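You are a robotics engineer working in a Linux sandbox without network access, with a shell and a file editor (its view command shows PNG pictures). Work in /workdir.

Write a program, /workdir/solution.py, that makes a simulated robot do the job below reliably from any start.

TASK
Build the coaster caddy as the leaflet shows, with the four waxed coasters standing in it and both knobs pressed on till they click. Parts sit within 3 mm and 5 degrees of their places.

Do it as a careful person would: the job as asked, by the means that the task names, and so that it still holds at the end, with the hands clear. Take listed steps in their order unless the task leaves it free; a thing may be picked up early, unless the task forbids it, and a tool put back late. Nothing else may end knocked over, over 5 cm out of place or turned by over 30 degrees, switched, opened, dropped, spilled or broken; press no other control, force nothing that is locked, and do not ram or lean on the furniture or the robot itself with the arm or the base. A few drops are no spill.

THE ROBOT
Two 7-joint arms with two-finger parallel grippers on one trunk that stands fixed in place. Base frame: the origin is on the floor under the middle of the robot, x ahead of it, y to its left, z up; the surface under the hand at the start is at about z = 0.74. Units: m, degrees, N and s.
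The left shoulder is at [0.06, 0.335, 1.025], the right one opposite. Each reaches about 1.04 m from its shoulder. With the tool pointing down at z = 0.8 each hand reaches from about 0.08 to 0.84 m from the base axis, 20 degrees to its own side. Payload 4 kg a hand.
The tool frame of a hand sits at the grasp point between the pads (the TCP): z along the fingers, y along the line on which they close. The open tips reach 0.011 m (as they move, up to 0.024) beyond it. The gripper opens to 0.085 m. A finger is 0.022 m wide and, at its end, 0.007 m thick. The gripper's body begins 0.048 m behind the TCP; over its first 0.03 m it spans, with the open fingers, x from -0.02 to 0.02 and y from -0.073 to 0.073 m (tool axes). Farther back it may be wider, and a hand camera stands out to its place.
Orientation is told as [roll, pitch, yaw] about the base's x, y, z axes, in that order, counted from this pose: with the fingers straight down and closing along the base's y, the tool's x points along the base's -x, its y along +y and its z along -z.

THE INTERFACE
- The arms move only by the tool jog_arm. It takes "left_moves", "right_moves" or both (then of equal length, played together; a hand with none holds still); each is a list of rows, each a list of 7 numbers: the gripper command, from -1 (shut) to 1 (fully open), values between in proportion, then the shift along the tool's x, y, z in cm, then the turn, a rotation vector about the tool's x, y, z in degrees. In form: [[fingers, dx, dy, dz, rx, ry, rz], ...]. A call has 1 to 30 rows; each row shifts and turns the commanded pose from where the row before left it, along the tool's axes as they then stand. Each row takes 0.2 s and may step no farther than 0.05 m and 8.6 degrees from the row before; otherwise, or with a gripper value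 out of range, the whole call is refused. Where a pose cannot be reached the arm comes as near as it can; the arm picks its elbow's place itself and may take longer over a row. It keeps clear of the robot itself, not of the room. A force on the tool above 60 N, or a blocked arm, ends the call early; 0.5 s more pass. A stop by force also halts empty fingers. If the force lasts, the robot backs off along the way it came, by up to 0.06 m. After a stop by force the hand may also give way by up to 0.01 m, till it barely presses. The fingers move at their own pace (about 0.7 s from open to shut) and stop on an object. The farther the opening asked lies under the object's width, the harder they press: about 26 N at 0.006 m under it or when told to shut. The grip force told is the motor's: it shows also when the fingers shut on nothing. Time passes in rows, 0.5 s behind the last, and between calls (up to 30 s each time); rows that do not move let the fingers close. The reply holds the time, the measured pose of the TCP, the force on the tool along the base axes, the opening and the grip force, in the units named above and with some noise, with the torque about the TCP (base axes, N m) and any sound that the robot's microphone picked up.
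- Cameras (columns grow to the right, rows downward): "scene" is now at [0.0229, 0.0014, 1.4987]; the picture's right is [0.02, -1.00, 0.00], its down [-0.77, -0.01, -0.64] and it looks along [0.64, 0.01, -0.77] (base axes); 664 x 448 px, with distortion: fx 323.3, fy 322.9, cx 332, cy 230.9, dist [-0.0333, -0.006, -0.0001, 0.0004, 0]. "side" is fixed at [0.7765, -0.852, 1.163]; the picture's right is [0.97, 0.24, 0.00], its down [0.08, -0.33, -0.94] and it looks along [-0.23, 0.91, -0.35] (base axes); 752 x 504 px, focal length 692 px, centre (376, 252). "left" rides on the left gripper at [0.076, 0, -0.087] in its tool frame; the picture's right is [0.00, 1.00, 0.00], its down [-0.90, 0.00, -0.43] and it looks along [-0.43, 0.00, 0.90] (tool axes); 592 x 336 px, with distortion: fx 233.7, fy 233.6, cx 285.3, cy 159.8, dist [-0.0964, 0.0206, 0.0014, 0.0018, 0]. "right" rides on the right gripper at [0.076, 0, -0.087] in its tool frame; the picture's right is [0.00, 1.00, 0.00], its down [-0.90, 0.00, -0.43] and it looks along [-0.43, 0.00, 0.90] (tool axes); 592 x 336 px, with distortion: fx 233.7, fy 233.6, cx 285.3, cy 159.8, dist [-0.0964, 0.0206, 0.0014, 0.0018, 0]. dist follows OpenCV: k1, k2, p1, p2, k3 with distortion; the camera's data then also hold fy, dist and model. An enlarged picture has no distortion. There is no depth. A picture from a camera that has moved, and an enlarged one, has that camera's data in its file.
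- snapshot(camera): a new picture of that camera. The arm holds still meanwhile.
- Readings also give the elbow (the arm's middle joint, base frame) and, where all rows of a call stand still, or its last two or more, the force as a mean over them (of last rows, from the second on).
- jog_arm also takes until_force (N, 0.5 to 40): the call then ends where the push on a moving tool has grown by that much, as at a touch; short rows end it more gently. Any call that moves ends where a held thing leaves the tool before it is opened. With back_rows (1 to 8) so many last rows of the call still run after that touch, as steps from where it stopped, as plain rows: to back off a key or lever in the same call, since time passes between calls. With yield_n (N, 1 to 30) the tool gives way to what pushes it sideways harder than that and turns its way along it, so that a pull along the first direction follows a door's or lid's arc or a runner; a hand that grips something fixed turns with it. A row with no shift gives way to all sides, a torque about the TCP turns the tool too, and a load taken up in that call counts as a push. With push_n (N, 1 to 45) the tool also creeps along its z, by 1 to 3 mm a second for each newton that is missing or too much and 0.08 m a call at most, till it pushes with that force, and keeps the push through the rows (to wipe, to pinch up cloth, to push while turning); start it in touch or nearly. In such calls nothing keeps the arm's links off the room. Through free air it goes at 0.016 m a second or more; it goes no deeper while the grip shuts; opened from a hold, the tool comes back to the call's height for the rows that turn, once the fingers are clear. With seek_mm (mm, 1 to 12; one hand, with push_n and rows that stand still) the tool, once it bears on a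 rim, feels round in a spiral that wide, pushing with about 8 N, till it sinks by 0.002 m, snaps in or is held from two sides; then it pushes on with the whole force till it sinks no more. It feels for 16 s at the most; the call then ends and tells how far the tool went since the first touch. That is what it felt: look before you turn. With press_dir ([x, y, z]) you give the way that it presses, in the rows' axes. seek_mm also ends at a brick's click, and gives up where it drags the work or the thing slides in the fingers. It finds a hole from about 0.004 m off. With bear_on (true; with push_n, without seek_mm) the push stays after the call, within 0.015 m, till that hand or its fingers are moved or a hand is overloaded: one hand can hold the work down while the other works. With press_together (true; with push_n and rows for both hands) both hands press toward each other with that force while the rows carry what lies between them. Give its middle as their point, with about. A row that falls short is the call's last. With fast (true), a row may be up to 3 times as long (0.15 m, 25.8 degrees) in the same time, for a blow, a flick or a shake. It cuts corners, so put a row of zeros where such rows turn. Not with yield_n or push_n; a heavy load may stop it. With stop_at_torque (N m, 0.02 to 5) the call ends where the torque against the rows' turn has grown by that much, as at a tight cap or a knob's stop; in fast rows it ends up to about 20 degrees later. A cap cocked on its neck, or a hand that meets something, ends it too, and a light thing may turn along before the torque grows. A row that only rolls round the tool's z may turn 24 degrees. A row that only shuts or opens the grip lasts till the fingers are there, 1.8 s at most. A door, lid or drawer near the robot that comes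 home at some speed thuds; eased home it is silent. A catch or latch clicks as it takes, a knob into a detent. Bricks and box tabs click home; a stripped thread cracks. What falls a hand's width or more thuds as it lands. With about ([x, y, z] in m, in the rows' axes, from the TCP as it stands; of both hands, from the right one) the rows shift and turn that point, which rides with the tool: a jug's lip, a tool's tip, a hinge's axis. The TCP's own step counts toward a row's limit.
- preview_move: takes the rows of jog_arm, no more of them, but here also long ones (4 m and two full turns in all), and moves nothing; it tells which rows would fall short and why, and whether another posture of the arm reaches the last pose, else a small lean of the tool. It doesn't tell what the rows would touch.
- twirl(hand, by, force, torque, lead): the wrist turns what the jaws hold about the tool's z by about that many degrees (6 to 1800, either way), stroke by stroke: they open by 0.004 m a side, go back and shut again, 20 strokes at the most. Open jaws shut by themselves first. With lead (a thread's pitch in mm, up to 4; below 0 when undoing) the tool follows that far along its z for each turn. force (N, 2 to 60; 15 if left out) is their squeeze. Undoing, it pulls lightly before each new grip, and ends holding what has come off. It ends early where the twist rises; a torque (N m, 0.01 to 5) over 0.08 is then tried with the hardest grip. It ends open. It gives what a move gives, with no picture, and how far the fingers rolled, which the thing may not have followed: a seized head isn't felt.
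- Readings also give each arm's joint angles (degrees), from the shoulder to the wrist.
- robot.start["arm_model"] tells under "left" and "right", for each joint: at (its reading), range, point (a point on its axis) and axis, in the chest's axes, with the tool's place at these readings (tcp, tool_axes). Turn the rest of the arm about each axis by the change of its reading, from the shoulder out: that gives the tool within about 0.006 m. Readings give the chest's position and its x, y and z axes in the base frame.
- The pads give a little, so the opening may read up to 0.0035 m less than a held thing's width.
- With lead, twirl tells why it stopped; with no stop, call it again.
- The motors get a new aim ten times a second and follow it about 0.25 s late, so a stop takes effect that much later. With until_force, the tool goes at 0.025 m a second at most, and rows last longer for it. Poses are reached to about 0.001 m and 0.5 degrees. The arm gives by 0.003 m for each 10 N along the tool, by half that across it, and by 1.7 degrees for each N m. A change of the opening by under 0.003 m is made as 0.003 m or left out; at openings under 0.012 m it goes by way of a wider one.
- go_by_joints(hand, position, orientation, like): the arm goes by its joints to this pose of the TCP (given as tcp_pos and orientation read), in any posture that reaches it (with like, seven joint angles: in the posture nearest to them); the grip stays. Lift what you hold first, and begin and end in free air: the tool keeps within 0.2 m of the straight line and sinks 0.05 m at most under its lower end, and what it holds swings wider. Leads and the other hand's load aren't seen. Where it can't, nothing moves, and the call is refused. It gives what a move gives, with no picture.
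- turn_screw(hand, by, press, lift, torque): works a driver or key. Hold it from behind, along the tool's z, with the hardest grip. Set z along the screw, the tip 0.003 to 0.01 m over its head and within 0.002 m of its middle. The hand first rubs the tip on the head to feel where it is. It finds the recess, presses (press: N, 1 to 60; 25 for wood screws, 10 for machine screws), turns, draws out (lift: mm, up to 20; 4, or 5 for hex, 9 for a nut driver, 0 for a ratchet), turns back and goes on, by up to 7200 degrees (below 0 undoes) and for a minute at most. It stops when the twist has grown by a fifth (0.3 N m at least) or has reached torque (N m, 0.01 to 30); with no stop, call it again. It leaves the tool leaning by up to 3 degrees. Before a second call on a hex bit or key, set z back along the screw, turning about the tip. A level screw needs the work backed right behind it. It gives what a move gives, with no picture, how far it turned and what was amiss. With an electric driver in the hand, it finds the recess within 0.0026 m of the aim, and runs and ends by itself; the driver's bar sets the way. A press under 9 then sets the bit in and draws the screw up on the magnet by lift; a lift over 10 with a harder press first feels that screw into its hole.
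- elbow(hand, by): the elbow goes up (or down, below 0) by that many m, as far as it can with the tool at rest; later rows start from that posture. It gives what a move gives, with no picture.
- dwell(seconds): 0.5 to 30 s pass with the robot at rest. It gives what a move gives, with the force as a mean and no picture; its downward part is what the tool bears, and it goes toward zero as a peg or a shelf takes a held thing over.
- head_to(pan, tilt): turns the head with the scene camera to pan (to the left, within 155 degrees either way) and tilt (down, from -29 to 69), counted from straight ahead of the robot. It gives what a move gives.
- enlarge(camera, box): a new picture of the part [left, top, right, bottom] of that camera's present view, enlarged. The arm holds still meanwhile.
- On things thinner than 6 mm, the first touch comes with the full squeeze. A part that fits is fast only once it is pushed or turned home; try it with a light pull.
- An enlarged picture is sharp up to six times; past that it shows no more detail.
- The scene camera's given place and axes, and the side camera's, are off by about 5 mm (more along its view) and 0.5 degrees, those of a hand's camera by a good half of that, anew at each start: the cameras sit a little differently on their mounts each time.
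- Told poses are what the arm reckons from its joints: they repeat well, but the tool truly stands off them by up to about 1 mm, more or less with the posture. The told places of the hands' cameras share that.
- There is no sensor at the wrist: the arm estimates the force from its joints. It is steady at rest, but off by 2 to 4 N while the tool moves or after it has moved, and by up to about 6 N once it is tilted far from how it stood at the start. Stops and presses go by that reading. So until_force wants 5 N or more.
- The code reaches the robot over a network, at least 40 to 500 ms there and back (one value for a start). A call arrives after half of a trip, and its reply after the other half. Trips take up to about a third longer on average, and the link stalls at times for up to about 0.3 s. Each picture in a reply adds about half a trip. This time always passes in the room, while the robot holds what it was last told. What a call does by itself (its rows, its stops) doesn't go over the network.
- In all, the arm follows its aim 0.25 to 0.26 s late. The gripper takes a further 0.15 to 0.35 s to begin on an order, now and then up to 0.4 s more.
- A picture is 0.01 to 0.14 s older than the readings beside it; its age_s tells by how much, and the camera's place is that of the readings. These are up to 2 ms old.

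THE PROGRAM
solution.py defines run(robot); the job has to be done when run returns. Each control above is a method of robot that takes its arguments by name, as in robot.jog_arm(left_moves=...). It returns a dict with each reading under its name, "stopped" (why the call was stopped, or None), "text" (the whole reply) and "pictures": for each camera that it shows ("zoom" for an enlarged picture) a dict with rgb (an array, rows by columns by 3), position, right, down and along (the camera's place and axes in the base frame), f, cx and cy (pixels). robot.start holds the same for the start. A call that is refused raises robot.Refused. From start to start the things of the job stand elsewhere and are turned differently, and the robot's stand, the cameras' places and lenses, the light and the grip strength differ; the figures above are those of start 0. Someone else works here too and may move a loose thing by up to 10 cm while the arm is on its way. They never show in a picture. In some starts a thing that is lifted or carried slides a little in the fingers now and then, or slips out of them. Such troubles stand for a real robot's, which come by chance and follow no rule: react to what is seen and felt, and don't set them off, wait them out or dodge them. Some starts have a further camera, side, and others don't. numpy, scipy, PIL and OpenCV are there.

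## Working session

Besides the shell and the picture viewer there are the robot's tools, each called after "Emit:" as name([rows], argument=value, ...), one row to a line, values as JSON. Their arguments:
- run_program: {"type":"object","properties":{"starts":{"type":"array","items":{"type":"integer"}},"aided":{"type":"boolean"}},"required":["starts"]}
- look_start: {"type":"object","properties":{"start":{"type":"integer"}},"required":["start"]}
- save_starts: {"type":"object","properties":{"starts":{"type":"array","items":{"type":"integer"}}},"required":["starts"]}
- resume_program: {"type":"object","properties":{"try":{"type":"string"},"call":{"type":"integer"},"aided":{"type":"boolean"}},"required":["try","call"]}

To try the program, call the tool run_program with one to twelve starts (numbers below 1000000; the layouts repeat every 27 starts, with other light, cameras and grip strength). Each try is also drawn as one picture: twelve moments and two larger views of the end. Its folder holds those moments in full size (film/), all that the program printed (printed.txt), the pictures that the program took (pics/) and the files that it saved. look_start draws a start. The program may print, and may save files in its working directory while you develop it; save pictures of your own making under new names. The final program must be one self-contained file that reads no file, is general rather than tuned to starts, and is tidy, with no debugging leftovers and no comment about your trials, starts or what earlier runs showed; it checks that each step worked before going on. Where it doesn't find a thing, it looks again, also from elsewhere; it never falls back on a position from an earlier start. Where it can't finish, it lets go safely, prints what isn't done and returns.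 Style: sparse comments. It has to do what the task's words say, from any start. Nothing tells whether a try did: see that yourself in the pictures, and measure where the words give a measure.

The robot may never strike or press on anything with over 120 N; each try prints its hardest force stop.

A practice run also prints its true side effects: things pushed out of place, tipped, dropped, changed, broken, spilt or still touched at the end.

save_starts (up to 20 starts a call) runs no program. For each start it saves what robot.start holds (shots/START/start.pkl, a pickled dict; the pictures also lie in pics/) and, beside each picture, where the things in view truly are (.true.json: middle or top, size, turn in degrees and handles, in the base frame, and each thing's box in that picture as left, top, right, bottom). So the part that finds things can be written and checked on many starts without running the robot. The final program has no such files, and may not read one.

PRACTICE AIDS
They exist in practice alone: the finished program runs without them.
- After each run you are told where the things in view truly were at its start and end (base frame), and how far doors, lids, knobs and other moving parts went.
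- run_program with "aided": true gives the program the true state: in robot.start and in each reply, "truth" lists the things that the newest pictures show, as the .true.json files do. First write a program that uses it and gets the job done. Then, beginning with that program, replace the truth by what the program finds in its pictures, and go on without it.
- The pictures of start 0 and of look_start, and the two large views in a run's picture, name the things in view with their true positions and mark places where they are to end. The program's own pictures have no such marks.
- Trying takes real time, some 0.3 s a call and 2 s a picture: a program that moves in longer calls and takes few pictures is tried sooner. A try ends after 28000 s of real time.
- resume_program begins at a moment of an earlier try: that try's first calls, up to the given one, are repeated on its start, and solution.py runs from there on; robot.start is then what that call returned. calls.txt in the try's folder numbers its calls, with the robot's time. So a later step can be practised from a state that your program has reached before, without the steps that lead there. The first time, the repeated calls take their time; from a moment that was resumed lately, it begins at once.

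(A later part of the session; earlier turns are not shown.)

```bash
cd /workdir; ls; wc -l dev/p*.py; cat mk.sh; cat dev/p1_geom.py
```

```text
__pycache__
dev
dev_v1
dev_v2
dev_v3
dev_v4
dev_v5
mk.sh
pics
runs
shots
solution.py
start0
tmp
  344 dev/p1_geom.py
  435 dev/p2_vision.py
  255 dev/p3_arm.py
  319 dev/p4_kit.py
  608 dev/p5_job.py
   46 dev/plan_test.py
 2007 total
#!/bin/sh
# ./mk.sh [final]
cd /workdir
if [ "$1" = final ]; then cat dev/p[0-9]_*.py > solution.py; else cat dev/p[0-9]_*.py dev/dbg.py > solution.py; fi
python3 -m py_compile solution.py && wc -l solution.py
"""Builds the coaster caddy: end pieces, rails, coasters, handle bar, knobs.

Parts are found by fitting their edges to pictures. Lengths are in m and angles in
degrees; only the drawings of the kit and of the hand are in mm.
"""
from dataclasses import dataclass, field, replace
from functools import cached_property, lru_cache, partial
from itertools import product

import cv2
import numpy as np
from scipy import ndimage, sparse
from scipy.spatial import ConvexHull
from scipy.spatial.transform import Rotation

MM = 1e-3
TABLE = 0.74
DOWN = np.diag([-1.0, 1.0, -1.0, 1.0])
UP = np.array([0.0, 0.0, 1.0])


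class Trouble(Exception):
    """A step didn't work."""


# ---------------------------------------------------------------- poses

def pose(p=(0, 0, 0), yaw=0.0, pitch=0.0, roll=0.0):
    T = np.eye(4)
    T[:3, :3] = Rotation.from_euler("xyz", [roll, pitch, yaw], degrees=True).as_matrix()
    T[:3, 3] = p
    return T


def twist(v):
    """The pose for a shift (m) and a rotation vector (radians)."""
    T = np.eye(4)
    T[:3, :3] = Rotation.from_rotvec(v[3:]).as_matrix()
    T[:3, 3] = v[:3]
    return T


def untwist(T):
    return np.r_[T[:3, 3], Rotation.from_matrix(T[:3, :3]).as_rotvec()]


def inverse(T):
    return np.linalg.inv(T)


def apply(T, points):
    return np.asarray(points, float) @ T[:3, :3].T + T[:3, 3]


def shifted(T, by):
    T = T.copy()
    T[:3, 3] += by
    return T


def raised(T, by):
    return shifted(T, by * UP)


def turning(a, b):
    """The least turn that takes one direction to another."""
    axis = np.cross(a, b)
    return twist(np.r_[0, 0, 0, unit(axis) * np.arctan2(norm(axis), np.dot(a, b))])


def heading(T):
    return np.degrees(np.arctan2(-T[0, 1], T[1, 1]))


def wrap(angle):
    return (angle + 180) % 360 - 180


def norm(v):
    return np.linalg.norm(v, axis=-1)


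def unit(v):
    return v / np.maximum(norm(v), 1e-12)[..., None]


def gap(A, B):
    """Distance and angle between two poses."""
    v = untwist(inverse(A) @ B)
    return norm(v[:3]), np.degrees(norm(v[3:]))


# ---------------------------------------------------------------- shapes

EDGE = np.dtype([("at", float, 3), ("along", float, 3), ("n1", float, 3), ("n2", float, 3),
                 ("bevel", float), ("smooth", bool), ("share", float)])


class Solid:
    """A convex body: its planes, and points along its edges."""

    def __init__(self, planes, wire):
        self.planes, self.wire = planes, wire
        self.centre = (wire.min(0) + wire.max(0)) / 2
        self.radius = norm(wire - self.centre).max()

    @classmethod
    def around(cls, corners):
        points = np.asarray(corners, float) * MM
        hull = ConvexHull(points)
        wire = [points[hull.vertices]]
        for a, b, _, _ in hull_edges(hull):
            wire.append(np.linspace(a, b, int(norm(b - a) / 0.006) + 2)[1:-1])
        return cls(np.unique(hull.equations.round(7), axis=0), np.vstack(wire))

    def moved(self, T):
        normals = self.planes[:, :3] @ T[:3, :3].T
        return Solid(np.c_[normals, self.planes[:, 3] - normals @ T[:3, 3]], apply(T, self.wire))

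    def distance(self, points):
        return (points @ self.planes[:, :3].T + self.planes[:, 3]).max(1)

    def hides(self, points, eye):
        near = points @ self.planes[:, :3].T + self.planes[:, 3]
        far = self.planes[:, :3] @ eye + self.planes[:, 3]
        with np.errstate(divide="ignore", invalid="ignore"):
            cross = near / (near - far)
        enter = np.where(near > 0, np.where(far < 0, cross, 2.0), 0.0).max(1)
        leave = np.where((near <= 0) & (far > 0), cross, 1.0).min(1)
        return enter < leave


def hull_edges(hull):
    for i, face in enumerate(hull.simplices):
        for k, j in enumerate(hull.neighbors[i]):
            n1, n2 = hull.equations[i, :3], hull.equations[j, :3]
            if j > i and n1 @ n2 < 0.99999:
                a, b = hull.points[np.delete(face, k)]
                yield a, b, n1, n2


def edge(a, b, n1, n2, bevel=0.0, smooth=False):
    length = norm(b - a)
    count = max(1, int(length / 0.004))
    marks = np.zeros(count, EDGE)
    marks["at"] = a + np.outer((np.arange(count) + 0.5) / count, b - a)
    marks["along"], marks["n1"], marks["n2"] = (b - a) / length, n1, n2
    marks["bevel"], marks["smooth"] = bevel * MM, smooth
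    marks["share"] = min(1.0, length / 0.004) / np.sqrt(count)
    return marks


class Shape:
    """Solids, which hide and obstruct, and marks along the edges that show in pictures."""

    def __init__(self, solids=(), marks=()):
        self.solids = list(solids)
        self.marks = np.concatenate([np.zeros(0, EDGE), *marks])

    def __add__(self, other):
        return Shape(self.solids + other.solids, [self.marks, other.marks])

    def moved(self, T):
        marks = self.marks.copy()
        marks["at"] = apply(T, marks["at"])
        for name in ("along", "n1", "n2"):
            marks[name] = marks[name] @ T[:3, :3].T
        return Shape([s.moved(T) for s in self.solids], [marks])

    def points(self):
        return np.vstack([s.wire for s in self.solids])

    def distance(self, points):
        return np.min([s.distance(points) for s in self.solids], 0)

    def middle(self):
        return (self.points().min(0) + self.points().max(0)) / 2

    def reach(self):
        return norm(self.points() - self.middle()).max()

    def apart(self, A, B):
        """The farthest that one of its points moves between two poses."""
        return norm(apply(A, self.points()) - apply(B, self.points())).max()


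def lift_outline(outline, level, axis):
    return np.insert(np.asarray(outline, float), axis, level, axis=1)


def slab(outline, lo, hi, axis=2):
    corners = np.vstack([lift_outline(outline, lo, axis), lift_outline(outline, hi, axis)])
    return Shape([Solid.around(corners)])


def rims(outline, lo, hi, axis=2, bevel=0.6, hole=False):
    """The edges of an anticlockwise outline drawn out from lo to hi, or the mouth of a hole."""
    flat = np.asarray(outline, float)
    run = unit(np.roll(flat, -1, 0) - flat)
    out = lift_outline(run[:, ::-1] * [1, -1], 0, axis) * (-1 if hole else 1)
    low, high = (lift_outline(flat, level, axis) * MM for level in (lo, hi))
    cap, marks = np.eye(3)[axis], []
    for i in range(len(flat)):
        marks.append(edge(high[i], high[(i + 1) % len(flat)], cap, out[i], bevel))
        if hole:
            continue
        marks.append(edge(low[i], low[(i + 1) % len(flat)], -cap, out[i], bevel))
        if run[i - 1, 0] * run[i, 1] > run[i - 1, 1] * run[i, 0]:
            marks.append(edge(low[i], high[i], out[i - 1], out[i], smooth=out[i - 1] @ out[i] > 0.8))
    return Shape(marks=marks)


def prism(outline, lo, hi, axis=2, bevel=0.6):
    return slab(outline, lo, hi, axis) + rims(outline, lo, hi, axis, bevel)


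def rectangle(x0, x1, y0, y1):
    return [(x0, y0), (x1, y0), (x1, y1), (x0, y1)]


def circle(radius, x=0.0, sides=16):
    turn = np.arange(sides) * 2 * np.pi / sides
    return np.c_[x + radius * np.cos(turn), radius * np.sin(turn)]


def rounded(half_x, half_y, radius):
    return [(sx * (half_x - radius) + radius * np.cos(a), sy * (half_y - radius) + radius * np.sin(a))
            for k, (sx, sy) in enumerate([(1, 1), (-1, 1), (-1, -1), (1, -1)])
            for a in np.radians(90 * k + np.array([0, 30, 60, 90]))]


def mirrored(half):
    return half + [(-x, z) for x, z in reversed(half)]


def lathe(profile):
    corners = np.vstack([lift_outline(circle(r), z, 2) for r, z in profile])
    marks = [edge(*e, smooth=True) for e in hull_edges(ConvexHull(corners * MM))]
    return Shape([Solid.around(corners)], marks)


def column(place, radius, top):
    return slab(circle(radius / MM), 0, top / MM).moved(pose((*place[:2], 0)))


def total(shapes):
    return sum(shapes, Shape())


def clearance(one, other, limit=0.03):
    """The least distance between two shapes, told only up to the limit."""
    if not one.solids or not other.solids:
        return limit
    centres = [np.array([s.centre for s in shape.solids]) for shape in (one, other)]
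    radii = [np.array([s.radius for s in shape.solids]) for shape in (one, other)]
    bound = norm(centres[0][:, None] - centres[1]) - radii[0][:, None] - radii[1]
    for i, j in zip(*np.nonzero(bound < limit)):
        a, b = one.solids[i], other.solids[j]
        if b.distance(a.centre[None])[0] - a.radius < limit:
            limit = min(limit, a.distance(b.wire).min(), b.distance(a.wire).min())
    return limit


# ---------------------------------------------------------------- the kit
# Each part has x along its length, y through its gripped width and z up.

def draw_base():
    pockets = [rectangle(x - 8, x + 8, -48.1, 48.1) for x in (-39, -13, 13, 39)]
    pockets += [rectangle(x - 6.4, x + 6.4, -25.4, 25.4) for x in (-66, 66)]
    return prism(rounded(86, 68, 5), -20, 0) + total(rims(p, 0, 0, bevel=1.1, hole=True) for p in pockets)


def draw_end():
    side = [(25, -13.5), (25, 0), (67, 0), (67, 36), (60.5, 36), (60.5, 24), (49.5, 24), (49.5, 36),
            (43.5, 42), (15, 112), (15, 132)]
    pieces = [rectangle(-25, 25, -13.5, 0), rectangle(-67, 67, 0, 24), rectangle(60.5, 67, 24, 36),
              rectangle(-67, -60.5, 24, 36), mirrored(side[6:9]), mirrored(side[8:10]), mirrored(side[9:])]
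    peg = lathe([(4.5, 132), (4.5, 153), (3.5, 154)])
    return total(slab(p, -6, 6, 1) for p in pieces) + rims(mirrored(side), -6, 6, 1) + peg


def draw_rail():
    side = [(59.5, 0), (59.5, 8), (72.5, 8), (72.5, 0), (84, 0), (84, 22)]
    return slab(rectangle(-84, 84, 0, 22), -5, 5, 1) + rims(mirrored(side), -5, 5, 1)


def draw_coaster():
    wood = prism(rectangle(-47.5, 47.5, 0, 95), -7.5, 4.5, 1, 0.8)
    cork = prism(rectangle(-46.5, 46.5, 1, 94), 4.5, 7.5, 1, 0.0)
    shape = wood + cork
    return Shape(shape.solids, [shape.marks[abs(shape.marks["at"][:, 1] - 0.0045) > 1e-6]])


def draw_bar():
    holes = [rims(circle(5, x, 12), 12, 12, bevel=0.8, hole=True) for x in (-66, 66)]
    return prism(rounded(82, 13, 8), 0, 12) + total(holes)


SHAPES = {"base": draw_base(), "end piece": draw_end(), "rail": draw_rail(), "coaster": draw_coaster(),
          "handle bar": draw_bar(), "knob": lathe([(10, 0), (10, 16), (8, 20), (4, 22)]),
          "rack": prism(rounded(57, 89, 5), -20, 0), "stand": prism(rounded(57, 51, 5), -20, 0),
          "leaflet": prism([(0, 0), (193, 0), (134, 265)], -210, 210, 0, 0.0)}


def finger_length(opening):
    """How far the tips reach beyond the TCP."""
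    return np.sqrt(0.057 ** 2 - (opening / 2 - 0.0063) ** 2) - 0.033


@lru_cache(maxsize=None)
def draw_hand(opening):
    """The gripper, its camera and the wrist in the tool frame, at an opening in whole mm."""
    y, z = opening / 2, finger_length(opening * MM) / MM - 24
    pivot = np.array([57 + opening * 0.12, -66 - opening * 0.2])
    outlines = [(11, rectangle(y, y + 6.5, z - 13.5, z + 24)),
                (7.5, [(y, z - 20), (y + 13, z - 20), (y + 13, z + 12), (y + 11, z + 17.5), (y, z + 17.5)]),
                (13.5, [(y + 1, z - 17), (y + 15, z - 16), (y + 31, z - 22), (y + 28, z - 33), (y + 1, z - 30)]),
                (19.5, [(y + 1, z - 24), (y + 13, z - 24), (19, -84), (7, -84)]),
                (17, [(y + 20, z - 30), (y + 31, z - 24), pivot + (7, 0), pivot + (0, -7), (35, -82), (33, -60)])]
    parts = [slab(np.array(o, float) * [side, 1], -half, half, 0) for side in (1, -1) for half, o in outlines]
    camera = [(65, -93), (87, -83), (98, -106), (77, -116)]
    parts += [slab(mirrored([(19, -49), (42, -80), (38, -102)]), -17, 17, 0),
              slab(circle(39, sides=8), -160, -100), slab(circle(48, sides=8), -330, -160),
              slab(rectangle(-55, -30, -14, 14), -121, -83), slab(rectangle(20, 82, -46, 46), -185, -150),
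              slab(camera, -14, 14, 1), slab([(38, -120), (75, -103), (77, -112), (38, -129)], -6, 6, 1)]
    return total(parts)


def hand_shape(opening):
    return draw_hand(int(round(opening / MM)))


def finger_shape(opening):
    return Shape(hand_shape(opening).solids[:10])


def draw_pads():
    """The edges of the fully open pads that the hand's camera sees best."""
    outline = [(-11, -26.5), (11, -26.5), (11, 8.5), (8.5, 11), (-8.5, 11), (-11, 8.5)]
    pads = total(prism(outline, lo, lo + 5.2, 1, 0.0) for lo in (43.8, -49))
    rubber = total(prism(outline, lo, lo + 1.3, 1, 0.0) for lo in (42.5, -43.8))
    x, y, z = rubber.marks["at"].T / MM
    grey, dark = pads.marks["at"][:, 0] > 10.9 * MM, (abs(y) < 42.6) & (z > -14) & (x < 8.5)
    return Shape(pads.solids + rubber.solids, [pads.marks[grey], rubber.marks[dark]])
```

```bash
cd /workdir; cat dev/p3_arm.py
```

```text
# ---------------------------------------------------------------- the arms

CAMERA = camera_pose((0.076, 0, -0.087), (0, 1, 0), (-0.903, 0, -0.43), (-0.43, 0, 0.903))
OPEN = 0.085
TIP = 0.024
UPPER_ARM, FOREARM = 0.421, 0.314
STRIDE = 0.01
SLACK = spread(0.7, 0.7, 0.7, 0.3, 0.3, 0.3)  # between the commanded and the reached pose


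def tool(p, yaw, lean=0.0):
    """A tool pose; a lean above 0 tips the wrist toward the camera's side."""
    return pose(p, yaw, -lean) @ DOWN


def wrist(T):
    return T[:3, 3] - 0.31 * T[:3, 2]


def drawn_back(T, by):
    """The tool lifted so that the pads stay in their planes."""
    return shifted(T, by * unit(UP - T[:3, 1] * T[2, 1]))


def touching(T, point, way):
    """The tool, turned as T, where its shut fingers meet a point when they come this way."""
    corner = apply(T, (np.clip(0.1 * way @ T[:3, 0], -0.008, 0.008), 0, TIP - 0.003))
    return shifted(T, point - corner - 0.003 * way)


def swing_and_yaw(T):
    swing = turning(-UP, T[:3, 2])
    return untwist(swing)[3:], heading(inverse(swing) @ T)


def line(A, B, step, turn=7.0):
    """The poses on the straight way from A to B, without A."""
    distance, angle = gap(A, B)
    count = int(max(1, np.ceil(distance / step), np.ceil(angle / turn)))
    v = untwist(inverse(A) @ B)
    return [A @ twist(v * k / count) for k in range(1, count + 1)]


def paced(poses, step):
    """The same way in even steps, without its first pose."""
    effort = np.cumsum([0.0] + [max(d / step, a / 7.0, 1e-6) for d, a in map(gap, poses, poses[1:])])
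    at = np.interp(np.linspace(0, effort[-1], int(effort[-1]) + 2)[1:], effort, np.arange(len(poses)))
    below = np.minimum(at.astype(int), len(poses) - 2)
    return [poses[i] @ twist(untwist(inverse(poses[i]) @ poses[i + 1]) * (s - i)) for i, s in zip(below, at)]


def rows_along(start, path, command):
    steps = [untwist(inverse(A) @ B) for A, B in zip([start] + path, path)]
    return [[command] + np.r_[v[:3] * 100, np.degrees(v[3:])].tolist() for v in steps]


class Relief:
    """A height map of obstacles round a level frame, each with its margin to the sides."""
    CELL, HALF, OVER = 0.002, 400, 0.018

    def __init__(self, frame, off_bench, *groups):
        self.frame, self.off_bench = frame, off_bench
        self.top = np.zeros((2 * self.HALF,) * 2, np.float32)
        for shape, margin in groups:
            top = np.zeros_like(self.top)
            for solid in shape.solids:
                inside = np.zeros(top.shape, np.uint8)
                cv2.fillConvexPoly(inside, cv2.convexHull(self.cells(solid.wire)[:, ::-1].astype(np.int32)), 1)
                i, j = np.nonzero(inside)
                under = apply(frame, np.c_[i - self.HALF, j - self.HALF, 0 * i] * self.CELL)[:, :2]
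                roof = solid.planes[solid.planes[:, 2] > 0.05]
                top[i, j] = np.maximum(top[i, j], (-(under @ roof[:, :2].T + roof[:, 3]) / roof[:, 2]).min(1))
            disc = cv2.getStructuringElement(cv2.MORPH_ELLIPSE, (2 * round(margin / self.CELL) + 1,) * 2)
            self.top = np.maximum(self.top, cv2.dilate(top, disc))

    def cells(self, points):
        return np.round(apply(inverse(self.frame), points)[..., :2] / self.CELL).astype(int) + self.HALF

    def levels(self, points, places):
        """How high these points must be lifted to pass over it, when shifted to each of a grid of places."""
        points = points[np.argsort(points[:, 2])]
        cells = self.cells(points + places[0, 0])
        skip = round(STRIDE / self.CELL)
        rows, columns = (skip * np.arange(n) for n in places.shape[:2])
        level = np.zeros(places.shape[:2])
        for n in np.unique(cells // (2, 2), axis=0, return_index=True)[1]:
            strip = self.top.take(cells[n, 0] + rows, 0, mode="clip").take(cells[n, 1] + columns, 1, mode="clip")
            level = np.maximum(level, strip - points[n, 2])
        return level + self.OVER


class Arm:
    def __init__(self, robot, side):
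        self.robot, self.side = robot, side
        self.sign = 1 if side == "left" else -1
        self.shoulder = np.array([0.06, 0.335 * self.sign, 1.025])
        self.rest = tool((0.13, 0.75 * self.sign, 1.08), 130 * self.sign)
        self.home = tool((0.47, 0.22 * self.sign, 1.14), 150 * self.sign)
        self.command, self.stuck = 1.0, False
        self.camera = CAMERA
        self.note(robot.start)
        self.aim = self.T

    def note(self, reply):
        roll, pitch, yaw = reply[self.side + "_orientation"]
        self.T = pose(reply[self.side + "_tcp_pos"], yaw, pitch, roll) @ DOWN
        self.width = reply[self.side + "_gripper_width"]
        self.force = np.array(reply[self.side + "_force"])
        self.joints = reply[self.side + "_joint angles"]
        self.reply = reply

    def azimuth(self, T):
        x, y, _ = wrist(T) - self.shoulder
        return np.degrees(np.arctan2(y, x))

    def winding(self, T, about=165):
        """The tool's yaw against the arm's own direction; the wrist turns through 0 to 360."""
        turn = self.sign * (swing_and_yaw(T)[1] - self.azimuth(T))
        return about + wrap(turn - about)

    def strain(self, T):
        """0 well within reach, 1 at its limit."""
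        reach = wrist(T) - self.shoulder
        distance, turn = norm(reach), self.winding(T)
        bend = np.arccos(np.clip((distance ** 2 + FOREARM ** 2 - UPPER_ARM ** 2) / (2 * distance * FOREARM), -1, 1))
        rise = np.arcsin(reach[2] / distance) - bend
        fold = np.degrees(np.arccos(np.r_[unit(reach[:2]) * np.cos(rise), np.sin(rise)] @ T[:3, 2]))
        return max(0.0, (distance - 0.67) / 0.055, (0.34 - distance) / 0.07, (10 - turn) / 28, (turn - 310) / 40,
                   (fold - 98) / 16, (25 - fold) / 25)

    def lifting_strain(self, T):
        return max(self.strain(T), self.strain(raised(T, 0.08)))

    def turns(self, A, B, shares, from_here, loaded=True):
        """Orientations between those of A and B, the way that the wrist can turn. A load stays upright."""
        turn_a = self.winding(A, 180 - self.joints[6]) if from_here else self.winding(A)
        yaws = self.azimuth(A) + self.sign * turn_a, self.azimuth(B) + self.sign * self.winding(B)
        turns = []
        for s in shares:
            yaw = yaws[0] + s * (yaws[1] - yaws[0])
            a, b = (apply(pose(yaw=loaded * (yaw - own)), swing_and_yaw(T)[0]) for T, own in zip((A, B), yaws))
            turns.append(twist(np.r_[0, 0, 0, a + s * (b - a)]) @ tool((0, 0, 0), yaw))
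        return turns

    def sweep(self, A, B):
        """The poses from A to B, round the shoulder."""
        ends = np.array([wrist(A), wrist(B)]) - self.shoulder
        shares = np.linspace(0, 1, 25)
        places = ends[0] + np.outer(shares, ends[1] - ends[0])
        places[:, :2] = unit(places[:, :2]) * np.maximum(norm(places[:, :2]), min(0.32, *norm(ends[:, :2])))[:, None]
        turns = self.turns(A, B, shares, True, False)
        return paced([shifted(R, p + self.shoulder - wrist(R)) for R, p in zip(turns, places)], 0.035)

    def lowest_way(self, A, B, hand, load, relief, from_here):
        """The way from A to over B that keeps a load low over a relief, and over the bench.

        Returns its poses, how many of them lead up to its last roomy place, and its cost.
        """
        fine = self.turns(A, B, np.linspace(0, 1, 9), from_here)
        turns = self.turns(A, B, np.linspace(0, 1, int(8 * gap(*fine[:2])[1] / 7) + 2), from_here)
        frame = pose((*B[:2, 3], 0), heading(relief.frame))
        start = apply(inverse(frame), A[:3, 3])[:2] / STRIDE
        first = np.floor(np.minimum(start, 0)).astype(int) - 22
        size = np.ceil(np.maximum(start, 0)).astype(int) + 23 - first
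        places = apply(frame, np.pad((np.moveaxis(np.indices(size), 0, -1) + first) * STRIDE, ((0, 0), (0, 0), (0, 1))))
        level = np.array([relief.levels(apply(R, (hand + load).points()), places) for R in turns])
        level[1:-1] = ndimage.maximum_filter(level, (1, 3, 3))[1:-1]
        roomy = ndimage.maximum_filter(level, (1, 3, 3))
        reach = np.array([norm(places + z[..., None] * UP + wrist(R) - self.shoulder) for R, z in zip(turns, level)])
        brink = np.array([relief.off_bench(places + apply(R, load.middle())) for R in turns]) + 0.06
        toll = 1 + ((level + roomy) / 2 - level.min()) / 0.03
        toll += (np.maximum(abs(reach - 0.51) - 0.15, 0) / 0.02) ** 2 + (np.maximum(brink, 0) / 0.02) ** 2
        index = np.arange(level.size).reshape(level.shape)
        links = []
        for move in product((0, 1), (-1, 0, 1), (-1, 0, 1)):
            here, there = (tuple(slice(max(m, 0), n + min(m, 0)) for m, n in zip(way, level.shape)) for way in (-np.array(move), move))
            cost = STRIDE * norm(np.array(move)) * (toll[here] + toll[there]) / 2 + abs(level[here] - level[there])
            links += [np.c_[cost.ravel(), index[there].ravel(), index[here].ravel()]] if any(move) else []
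        cost, there, here = np.vstack(links).T
        graph = sparse.csr_matrix((cost, (there.astype(int), here.astype(int))), (level.size,) * 2)
        left, onward = sparse.csgraph.dijkstra(graph, indices=index[(-1, *-first)], return_predecessors=True)
        i, j = np.floor(start).astype(int) - first
        nodes = [min(index[0, i:i + 2, j:j + 2].ravel(), key=lambda node: left[node] + level.flat[node])]
        while onward[nodes[-1]] >= 0:
            nodes.append(onward[nodes[-1]])
        k, i, j = np.unravel_index(nodes, level.shape)
        need = ndimage.maximum_filter1d(level[k, i, j], 3)
        need[0], need[-1] = max(need[0], A[2, 3]), max(need[-1], B[2, 3])
        count = np.arange(len(nodes))
        z = (need - 0.012 * abs(count[:, None] - count)).max(1)
        way = [shifted(turns[k[n]], places[i[n], j[n]] + z[n] * UP) for n in count]
        rise = line(A, raised(A, z[0] - A[2, 3]), 0.006)
        return rise + way, len(rise) + max(count[roomy[k, i, j] < z + 0.002], default=0) + 1, left[nodes[0]]

    def can_follow(self, path):
        pieces = np.array_split(np.arange(len(path)), min(len(path), 29))
        path = [path[max(piece, key=lambda i: self.strain(path[i]))] for piece in pieces] + path[-1:]
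        try:
            reply = self.robot.preview_move(**{self.side + "_moves": rows_along(self.aim, path, self.command)})
        except self.robot.Refused:
            return False
        return "fall short" not in reply["text"]

    def jog(self, path, **options):
        """One call. Its rows count from the commanded pose, which is followed here as aim."""
        self.note(self.robot.jog_arm(**{self.side + "_moves": rows_along(self.aim, path, self.command)}, **options))
        lag = untwist(inverse(self.T) @ path[-1])
        if "row's line" in self.reply["text"]:
            way = [T for A, B in zip([self.aim] + path, path) for T in line(A, B, 0.0003)]
            self.aim = min(way, key=lambda T: norm(T[:3, 3] - self.T[:3, 3]))
        elif self.reply["stopped"] or norm(lag[:3]) > 0.004:
            self.aim = self.T
        elif "until_force" in options or gap(self.aim, path[-1])[0] < 0.001:
            self.aim = path[-1]
        else:
            self.aim = self.T @ twist(np.clip(0.7 * lag, -SLACK, SLACK))
        return self.reply["stopped"]

    def follow(self, path, **options):
        """Goes through these poses; returns why it stopped early, or None."""
        for first in range(0, len(path), 27):
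            chunk = path[first:first + 27]
            chunk = (line(self.aim, chunk[0], 0.048, 8.3) + chunk[1:])[:30]
            stopped = self.jog(chunk, **options)
            self.stuck = "out of reach" in self.reply["text"]
            if stopped or self.stuck:
                return stopped or "the pose is out of reach"
        return None

    def tangled(self):
        return self.stuck or self.joints[1] < -12 or abs(self.joints[2]) > 90

    def go_home(self):
        self.note(self.robot.go_by_joints(hand=self.side, position=self.home[:3, 3].tolist(), orientation=[0, 0, 150 * self.sign],
                                          like=[15, 16, 0, 72, 0, 92, 15]))
        self.aim, self.stuck = self.T, False

    def grip(self, opening):
        self.command = float(np.clip(2 * opening / OPEN - 1, -1, 1))
        self.jog([self.aim] * 2)

    def look(self):
        self.note(self.robot.dwell(seconds=0.5))
        data = self.robot.snapshot(camera=self.side)["pictures"][self.side]
        return Picture(data, self.T @ self.camera, finger_shape(self.width).moved(self.T))

    def calibrate(self, picture):
        """Finds how the camera sits on the hand, from the open pads."""
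        pads = draw_pads().moved(inverse(CAMERA))
        tries = [Guess(pads, picture.T @ pose((0, 0, z)), spread(1.6, 1.6, 6, 0.17, 0.17, 0.17)) for z in (0, -0.006, 0.006)]
        best = max((fit([picture], guess, reach=0.005) for guess in tries), key=lambda guess: guess.support)
        self.camera = CAMERA @ inverse(best.T) @ picture.T
        return best.support
```

```bash
cd /workdir; cat dev/p4_kit.py
```

```text
# ---------------------------------------------------------------- the steps of the leaflet

@dataclass(eq=False)
class Grip:
    cost: float
    width: float
    T: np.ndarray  # the tool in the frame of the held part
    rock: np.ndarray  # how the part tips as the fingers close
    down: np.ndarray = field(default_factory=pose)  # how the part is turned when it is set down


@dataclass(eq=False)
class Kind:
    name: str
    wood: str
    seats: list  # on the base
    hover: float  # this far over its seat it is still free
    gates: dict  # heights over the seat (mm) where it may catch, with its play there in x and y (mm)
    grips: list
    spare_grips: list = field(default_factory=list)  # to move it when it has fallen over or lies in a tight place
    turns: tuple = (0, 180)
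    tilts: tuple = (0,)
    way_in: tuple = ((0, 0, 0),)  # at a height (mm): its shift (mm) and its slope toward the leading end
    rest: float = 0.0  # it is let go this far over its seat; heights count from there
    slide: float = 6.0  # it still goes in after sliding this far in the fingers (mm)

    @property
    def shape(self):
        return SHAPES[self.name]


def grip_at(width, x, z, yaw, lean, roll=0, best=0, cost=0.0):
    """The grip with the middle of the finger tips at x, z (mm) of a part."""
    T = pose(yaw=yaw) @ tool((x * MM, 0, z * MM), 0, lean)
    rock = pose((0, 0, 0.011), roll=roll) @ pose((0, 0, -0.011))
    return Grip(cost + abs(lean - best) / 40 + 0.3 * (lean < 0) + abs(roll) / 10, width * MM, shifted(T, -TIP * T[:3, 2]), rock)


def sine(angle):
    return np.sin(np.radians(angle))


def low_grips(width, floor, yaws, shifts=(0,), rolls=(0,), leans=(0, 12, 24, 36, -12, -24, -36)):
    return [grip_at(width, x + 3 * sine(lean), floor + 8 * abs(sine(lean)) + 12 * abs(sine(roll)), yaw, lean, roll, cost=abs(x) / 60)
            for yaw, x, roll, lean in product(yaws, shifts, rolls, leans)]


def side_grips(width, places):
    return [grip_at(width, side * x, z, yaw, side * lean, best=side * 45)
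            for (x, z, lean), side, yaw in product(places, (1, -1), (90, 270))]


def lying(grips, *ways):
    """The same grips from above on a part that lies in these ways."""
    return [replace(grip, T=inverse(way) @ grip.T, down=way) for way in ways for grip in grips]


END = Kind("end piece", "pale", [pose((x * MM, 0, 0), 90) for x in (-66, 66)], 0.030, {13.5: (0.9, 0.7)},
           [grip_at(12, 20 * sine(lean), 99, yaw, lean) for yaw in (0, 180) for lean in (0, 12, 22, 32, -12, -22, -32)],
           side_grips(30, [(-4.5, 115, 30), (-2.8, 117, 45), (-0.5, 122, 60), (2, 124, 75), (4.5, 124, 88)]))
# A rail is laid in the slots a little to one end, then pushed along till its notches drop.
RAIL = Kind("rail", "walnut", [pose((0, y * MM, 0.016)) for y in (-55, 55)], 0.030, {12.5: (9, 0.6)},
            low_grips(10, 5, (0, 180), (0, -25, 25), (0, -9, 9, -18, 18)),
            lying(low_grips(22, 2, (0, 180), (0, -40, 40), (0, -9, 9)), *(pose((0, s * 0.011, 0.005), roll=s * 90) for s in (1, -1))),
            way_in=((0, 4, 0),), rest=0.008)
# A coaster's gripped corner goes in first and leans on the groove's end, so that the far corner clears.
COASTER = Kind("coaster", "pale", [pose((x * MM, 0, -0.014), 90) for x in (-39, -13, 13, 39)], 0.070,
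               {56: (2.0, 9), 18: (1.8, 0.45), 11.5: (1.5, 0.6)},
               [grip_at(15, x, 80, yaw, lean, best=20) for yaw in (0, 180)
                for x, lean in ((-33, 30), (-35, 20), (-36, 10), (0, 0), (33, -30), (35, -20))],
               lying([grip_at(15, x, 81, yaw, lean, cost=0.3) for yaw in (0, 180) for x, lean in
                      ((0, 0), (-25, 0), (25, 0), (-35, 20), (35, -20), (-34, 45), (34, -45))],
                     *(pose((0, 0, 0.0475), pitch=a) @ pose((0, 0, -0.0475)) for a in (0, 90, 180, 270))),
               tilts=(0, -2, 2), way_in=((4, 1.6, 0), (11.6, 2.4, 5), (14, -1.2, 5), (24, -1.2, 5), (48, 0.5, 5)), slide=2.0)
BAR = Kind("handle bar", "walnut", [pose((0, 0, 0.132))], 0.040, {22: (1.0, 1.0)}, low_grips(26, 2.5, (0, 180), (0, -25, 25)))
KNOB = Kind("knob", "walnut", [pose((x * MM, 0, 0.144)) for x in (-66, 66)], 0.034, {10: (0.8, 0.8)},
            low_grips(20, 4, range(0, 360, 30)),
            side_grips(20, [(0, 9.5, 45), (2, 11, 60)]) + low_grips(20, 7, range(0, 360, 10), (-5, 5), leans=(0, 6, -6)),
            turns=tuple(range(0, 360, 30)), slide=3.5)
STEPS = [END, RAIL, COASTER, BAR, KNOB]
LOW_THINGS = slab(rectangle(-100, 1400, -900, 900), 700, TABLE / MM + 12)
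HOLDERS = {"rack": (COASTER, [pose((0, y * MM, -0.015)) for y in (-69, -23, 23, 69)]),
           "stand": (END, [pose((0, y * MM, 0)) for y in (-32, 32)])}


@dataclass(eq=False)
class Part:
    kind: Kind
    T: np.ndarray
    rough: bool = True
    stray: bool = False  # no longer as it was laid out
    slides: int = 0

    def placed(self):
        return self.kind.shape.moved(self.T)

    def middle(self):
        return apply(self.T, self.kind.shape.middle())


def settled(kind, T):
    """A found pose, turned the most upright among like ones, and squared up if it lies on something level."""
    middle = pose(kind.shape.middle())
    alike = {COASTER: [pose(pitch=a) for a in (0, 90, 180, 270)], BAR: [pose(), pose(roll=180)],
             KNOB: [pose(yaw=a) for a in range(360)]}.get(kind, [pose()])
    C = max((T @ middle @ R for R in alike), key=lambda C: C[2, 2] + 0.01 * C[2, 1])
    axis = np.abs(C[2, :3]).argmax()
    squared = shifted(turning(C[:3, axis] * np.sign(C[2, axis]), UP) @ shifted(C, -C[:3, 3]), C[:3, 3]) @ inverse(middle)
    if kind.shape.apart(squared, C @ inverse(middle)) < 0.0035:
        for level in (TABLE, TABLE + 0.02, TABLE + 0.0055):
            drop = level - apply(squared, kind.shape.points())[:, 2].min()
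            if abs(drop) < 0.003:
                return raised(squared, drop)
    return C @ inverse(middle)


class Bench:
    """What is known of the things on the bench."""

    def __init__(self):
        self.base = None
        self.rough = {"base", "rack", "stand"}
        self.fixed = {}
        self.row = None  # the frame of the line of holders
        self.keep_off = Shape()
        self.unsure = Shape()  # where a lost part may be
        self.loose = []
        self.fitted = []  # parts with their poses on the base

    def caddy(self, wood=None):
        parts = total(part.placed() for part in self.fitted if wood in (None, part.kind.wood))
        return parts if wood == "walnut" else SHAPES["base"] + parts

    def free_seats(self, kind):
        taken = [part.T for part in self.fitted if part.kind is kind]
        return [S for S in kind.seats if all(gap(S, T)[0] > 0.005 for T in taken)]

    def loose_ones(self, kind):
        return [part for part in self.loose if part.kind is kind]

    def missing(self, kind):
        return len(self.free_seats(kind)) - len(self.loose_ones(kind))

    def things(self, *without):
        """The shapes of all that is known, but for those parts and names."""
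        shapes = [SHAPES[name].moved(T) for name, T in self.fixed.items() if name not in without]
        shapes += [part.placed() for part in self.loose if part not in without]
        if self.base is not None and "base" not in without:
            shapes.append(self.caddy().moved(self.base))
        return total(shapes)

    def obstacles(self):
        return self.things() + self.keep_off + self.unsure + LOW_THINGS

    def off_bench(self, points):
        """How far these points lie outside the part of the bench that belongs to this job."""
        u, v, _ = np.moveaxis(apply(inverse(self.row), points), -1, 0)
        return np.max([-0.535 - u, u - 0.22, -0.235 - v, v - 0.25], 0)

    def relief(self, *without):
        exact = [name for name in ("base", "rack", "stand") if name not in self.rough]
        racked = [part for part in self.loose if part.kind.wood == "pale" and not part.rough]
        others = [item for item in (*self.fixed, "base", *self.loose) if item not in exact + racked]
        return Relief(pose((*self.base[:2, 3], 0), heading(self.base)), self.off_bench, (self.things(*others, *without), 0.007),
                      (self.things(*exact, *racked, *without) + self.keep_off + LOW_THINGS, 0.02))

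    def room(self, T, opening, *without):
        """How much room the hand has at T and on its way up, told up to 12 mm."""
        hands = [hand_shape(opening).moved(drawn_back(T, z)) for z in (0, 0.015, 0.035, 0.06, 0.1, 0.15)]
        if hands[0].points()[:, 2].min() < TABLE:
            return -1.0
        things = self.things(*without)
        return min(min(clearance(hand, things, 0.012), 0.008 + 0.3 * clearance(hand, self.keep_off, 0.014)) for hand in hands)

    # -------- from the head's picture

    def lay_out(self, picture):
        """Finds the base, the holders with their parts, and the leaflet."""
        self.base, self.fixed, self.loose = None, {}, []
        if not self.find_base(picture):
            return False
        for name, (kind, slots) in HOLDERS.items():
            body = total(kind.shape.moved(S) for S in slots)
            found = detect(picture, SHAPES[name] + body, kind.wood, pose((0, 0, TABLE + 0.02)), self.things(), body)
            if not found:
                return False
            self.fixed[name] = found.T
            self.loose += [Part(kind, found.T @ S) for S in slots]
        along = self.fixed["stand"][:3, 3] - self.fixed["rack"][:3, 3]
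        for part in self.loose:
            if part.T[:3, 1] @ along > 0:  # the cork faces away from the stand
                part.T = part.T @ pose(yaw=180)
        self.row = row = pose((*self.fixed["stand"][:2, 3], TABLE), np.degrees(np.arctan2(along[1], along[0])))
        self.fixed["leaflet"] = search(picture, SHAPES["leaflet"], row @ pose((-0.225, 0.103, 0)), 0.09, 6,
                                       self.things(), 0.004)[1]
        # Beyond the stand are the hoses, valves and sign of another job; behind the bench is a wall.
        zones = [(165, 500, -220, 50, 16), (160, 500, 50, 200, 130), (190, 500, 160, 200, 420), (-600, 500, 320, 360, 600)]
        self.keep_off = total(slab(rectangle(*zone[:4]), 0, zone[4]) for zone in zones).moved(row)
        return True

    def find_base(self, picture):
        found = detect(picture, self.caddy(), "pale", pose((0, 0, TABLE + 0.02)), self.things("base"), SHAPES["base"],
                       360 if self.fitted else 180)
        if found and self.base is not None and not self.fitted and gap(found.T, self.base)[1] > 90:
            found.T = found.T @ pose(yaw=180)
        if found:
            self.base = found.T
        return bool(found)

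    def find_loose(self, picture, rough, kinds=(BAR, RAIL, KNOB)):
        for kind in kinds:
            for _ in range(self.missing(kind)):
                found = detect(picture, kind.shape, kind.wood, pose((0, 0, TABLE)), self.things(), turn=6 if kind is KNOB else 180)
                if not found:
                    break
                self.loose.append(Part(kind, found.T, rough))

    def unexplained(self, picture, kind):
        """The two places where the most of this kind's wood shows though nothing known is there."""
        places = BENCH[self.off_bench(BENCH) < 0]
        known = 1 - picture.without(np.ones(picture.size[::-1], np.float32), self.things())
        size = int(0.02 / picture.pixel_size(self.base[:3, 3])) | 1
        image = cv2.blur(picture.woods[kind.wood] * (1 - cv2.dilate(known, np.ones((size, size)))), (size, size))
        scores, found = likeness(picture, image, 0.01 * UP[None], places), []
        while len(found) < 2 and scores.max() > 0.1:
            found.append(places[scores.argmax()] + 0.02 * UP)
            scores[norm(places - found[-1]) < 0.12] = 0
        return found

    # -------- from the hands' pictures

    def check_base(self, picture, screens=Shape()):
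        """Follows the caddy; False if it should show there and doesn't."""
        screens = screens + self.things("base")
        if len(picture.visible(self.caddy().moved(self.base), screens)) < 80:
            return True
        for span in (0.025,) if "base" in self.rough else (0.0, 0.025):
            found = refit(picture, self.caddy(), self.base, screens, span, 6)
            if found.support > 0.5:
                self.base = found.T
                self.rough.discard("base")
                return True
        return self.find_base(picture)

    def check_holders(self, picture):
        for name, (kind, _) in HOLDERS.items():
            T = self.fixed[name]
            parts = [part for part in self.loose_ones(kind) if part.rough]
            shape = SHAPES[name] + total(part.placed() for part in parts).moved(inverse(T))
            screens = self.things(name, *parts)
            if name in self.rough and len(picture.visible(shape.moved(T), screens)) > 150:
                found = refit(picture, shape, T, screens, 0.022, 4)
                if found.support > 0.5:
                    self.fixed[name] = found.T
                    self.rough.discard(name)
                    for part in parts:
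                        part.T, part.rough = found.T @ inverse(T) @ part.T, False

    def check_part(self, picture, part):
        screens = self.things(part)
        tries = [refit(picture, part.kind.shape, part.T, screens, span, 0 if part.kind is KNOB else 8) for span in (0.0, 0.025)]
        found = max(tries, key=lambda guess: guess.match)
        if found.seen > 8 and found.support * wood_share(picture, found.placed(), part.kind.wood, screens) > 0.42:
            part.T, part.rough = found.T, False
            return True
        return False

    def update(self, picture, wanted=None):
        """Follows all that the picture shows well, and drops what is no longer there."""
        self.check_holders(picture)
        base_seen = self.check_base(picture)
        for part in list(self.loose):
            if part is wanted or (part.kind.wood == "walnut" and shown(picture, part.placed(), self.things(part)) > 0.8):
                if not self.check_part(picture, part):
                    self.loose.remove(part)
        self.find_loose(picture, False)
        return base_seen

    def resting_poses(self, kind, spot, count=120000):
        """Many ways in which a part might have come to rest near a spot."""
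        random = np.random.default_rng(0)
        angles = random.uniform(-180, 180, (count, 3))
        level = random.random((count, 2)) < 0.6
        angles[:, :2] = np.where(level, np.round(angles[:, :2] / 90) * 90, angles[:, :2])
        angles[:, 1] *= np.where(random.random(count) < 0.8, 0.15 * ~level[:, 1], 1.0)
        poses = np.tile(np.eye(4), (count, 1, 1))
        poses[:, :3, :3] = Rotation.from_euler("xyz", angles, degrees=True).as_matrix()
        poses[:, :2, 3] = spot[:2] + random.normal(0, 0.06, (count, 2)) - (poses[:, :2, :3] @ kind.shape.middle())
        ground = Relief(pose(spot), self.off_bench, (self.things(), 0))
        lifts = []
        for point in random.permutation(kind.shape.marks["at"])[:60]:
            at = poses[:, :3, :3] @ point + poses[:, :3, 3]
            lifts.append(np.maximum(ground.top[(*ground.cells(at).T,)], TABLE) - at[:, 2])
        poses[:, 2, 3] = np.max(lifts, 0)
        homes = [self.base @ S for S in self.free_seats(kind)]
        homes += [self.fixed[name] @ S for name, (held, slots) in HOLDERS.items() if held is kind for S in slots]
        return np.array([*poses, *(raised(T, z) for T in homes for z in np.arange(0, 0.03, 0.004))])

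    def find_stray(self, pictures, kind, spot):
        """Finds a part however it lies near this spot, and notes it as loose, or as fitted if it is in its seat."""
        other_wood = [part for part in self.loose if part.kind.wood != kind.wood]
        same_wood = self.things(*self.fixed, "base", *other_wood) + self.caddy(kind.wood).moved(self.base)
        found = locate(pictures, kind.shape, kind.wood, self.resting_poses(kind, spot), self.things(), same_wood)
        if found.score < 0.1:
            return False
        T = found.T
        if kind is COASTER:
            front, back = (0.3 if amount is None else amount for amount in engraving(pictures, T, self.things()))
            T = T @ pose(yaw=180 * (back > front))
        T, self.unsure = settled(kind, T), Shape()
        for S, turn in product(self.free_seats(kind), (0, 180)):
            seat = S @ pose(yaw=heading(inverse(self.base @ S) @ T) if kind is KNOB else turn)
            if kind.shape.apart(self.base @ seat, T) < 0.0035:
                self.fitted.append(Part(kind, seat))
                return True
        self.loose.append(Part(kind, T, False, True))
        return True
```

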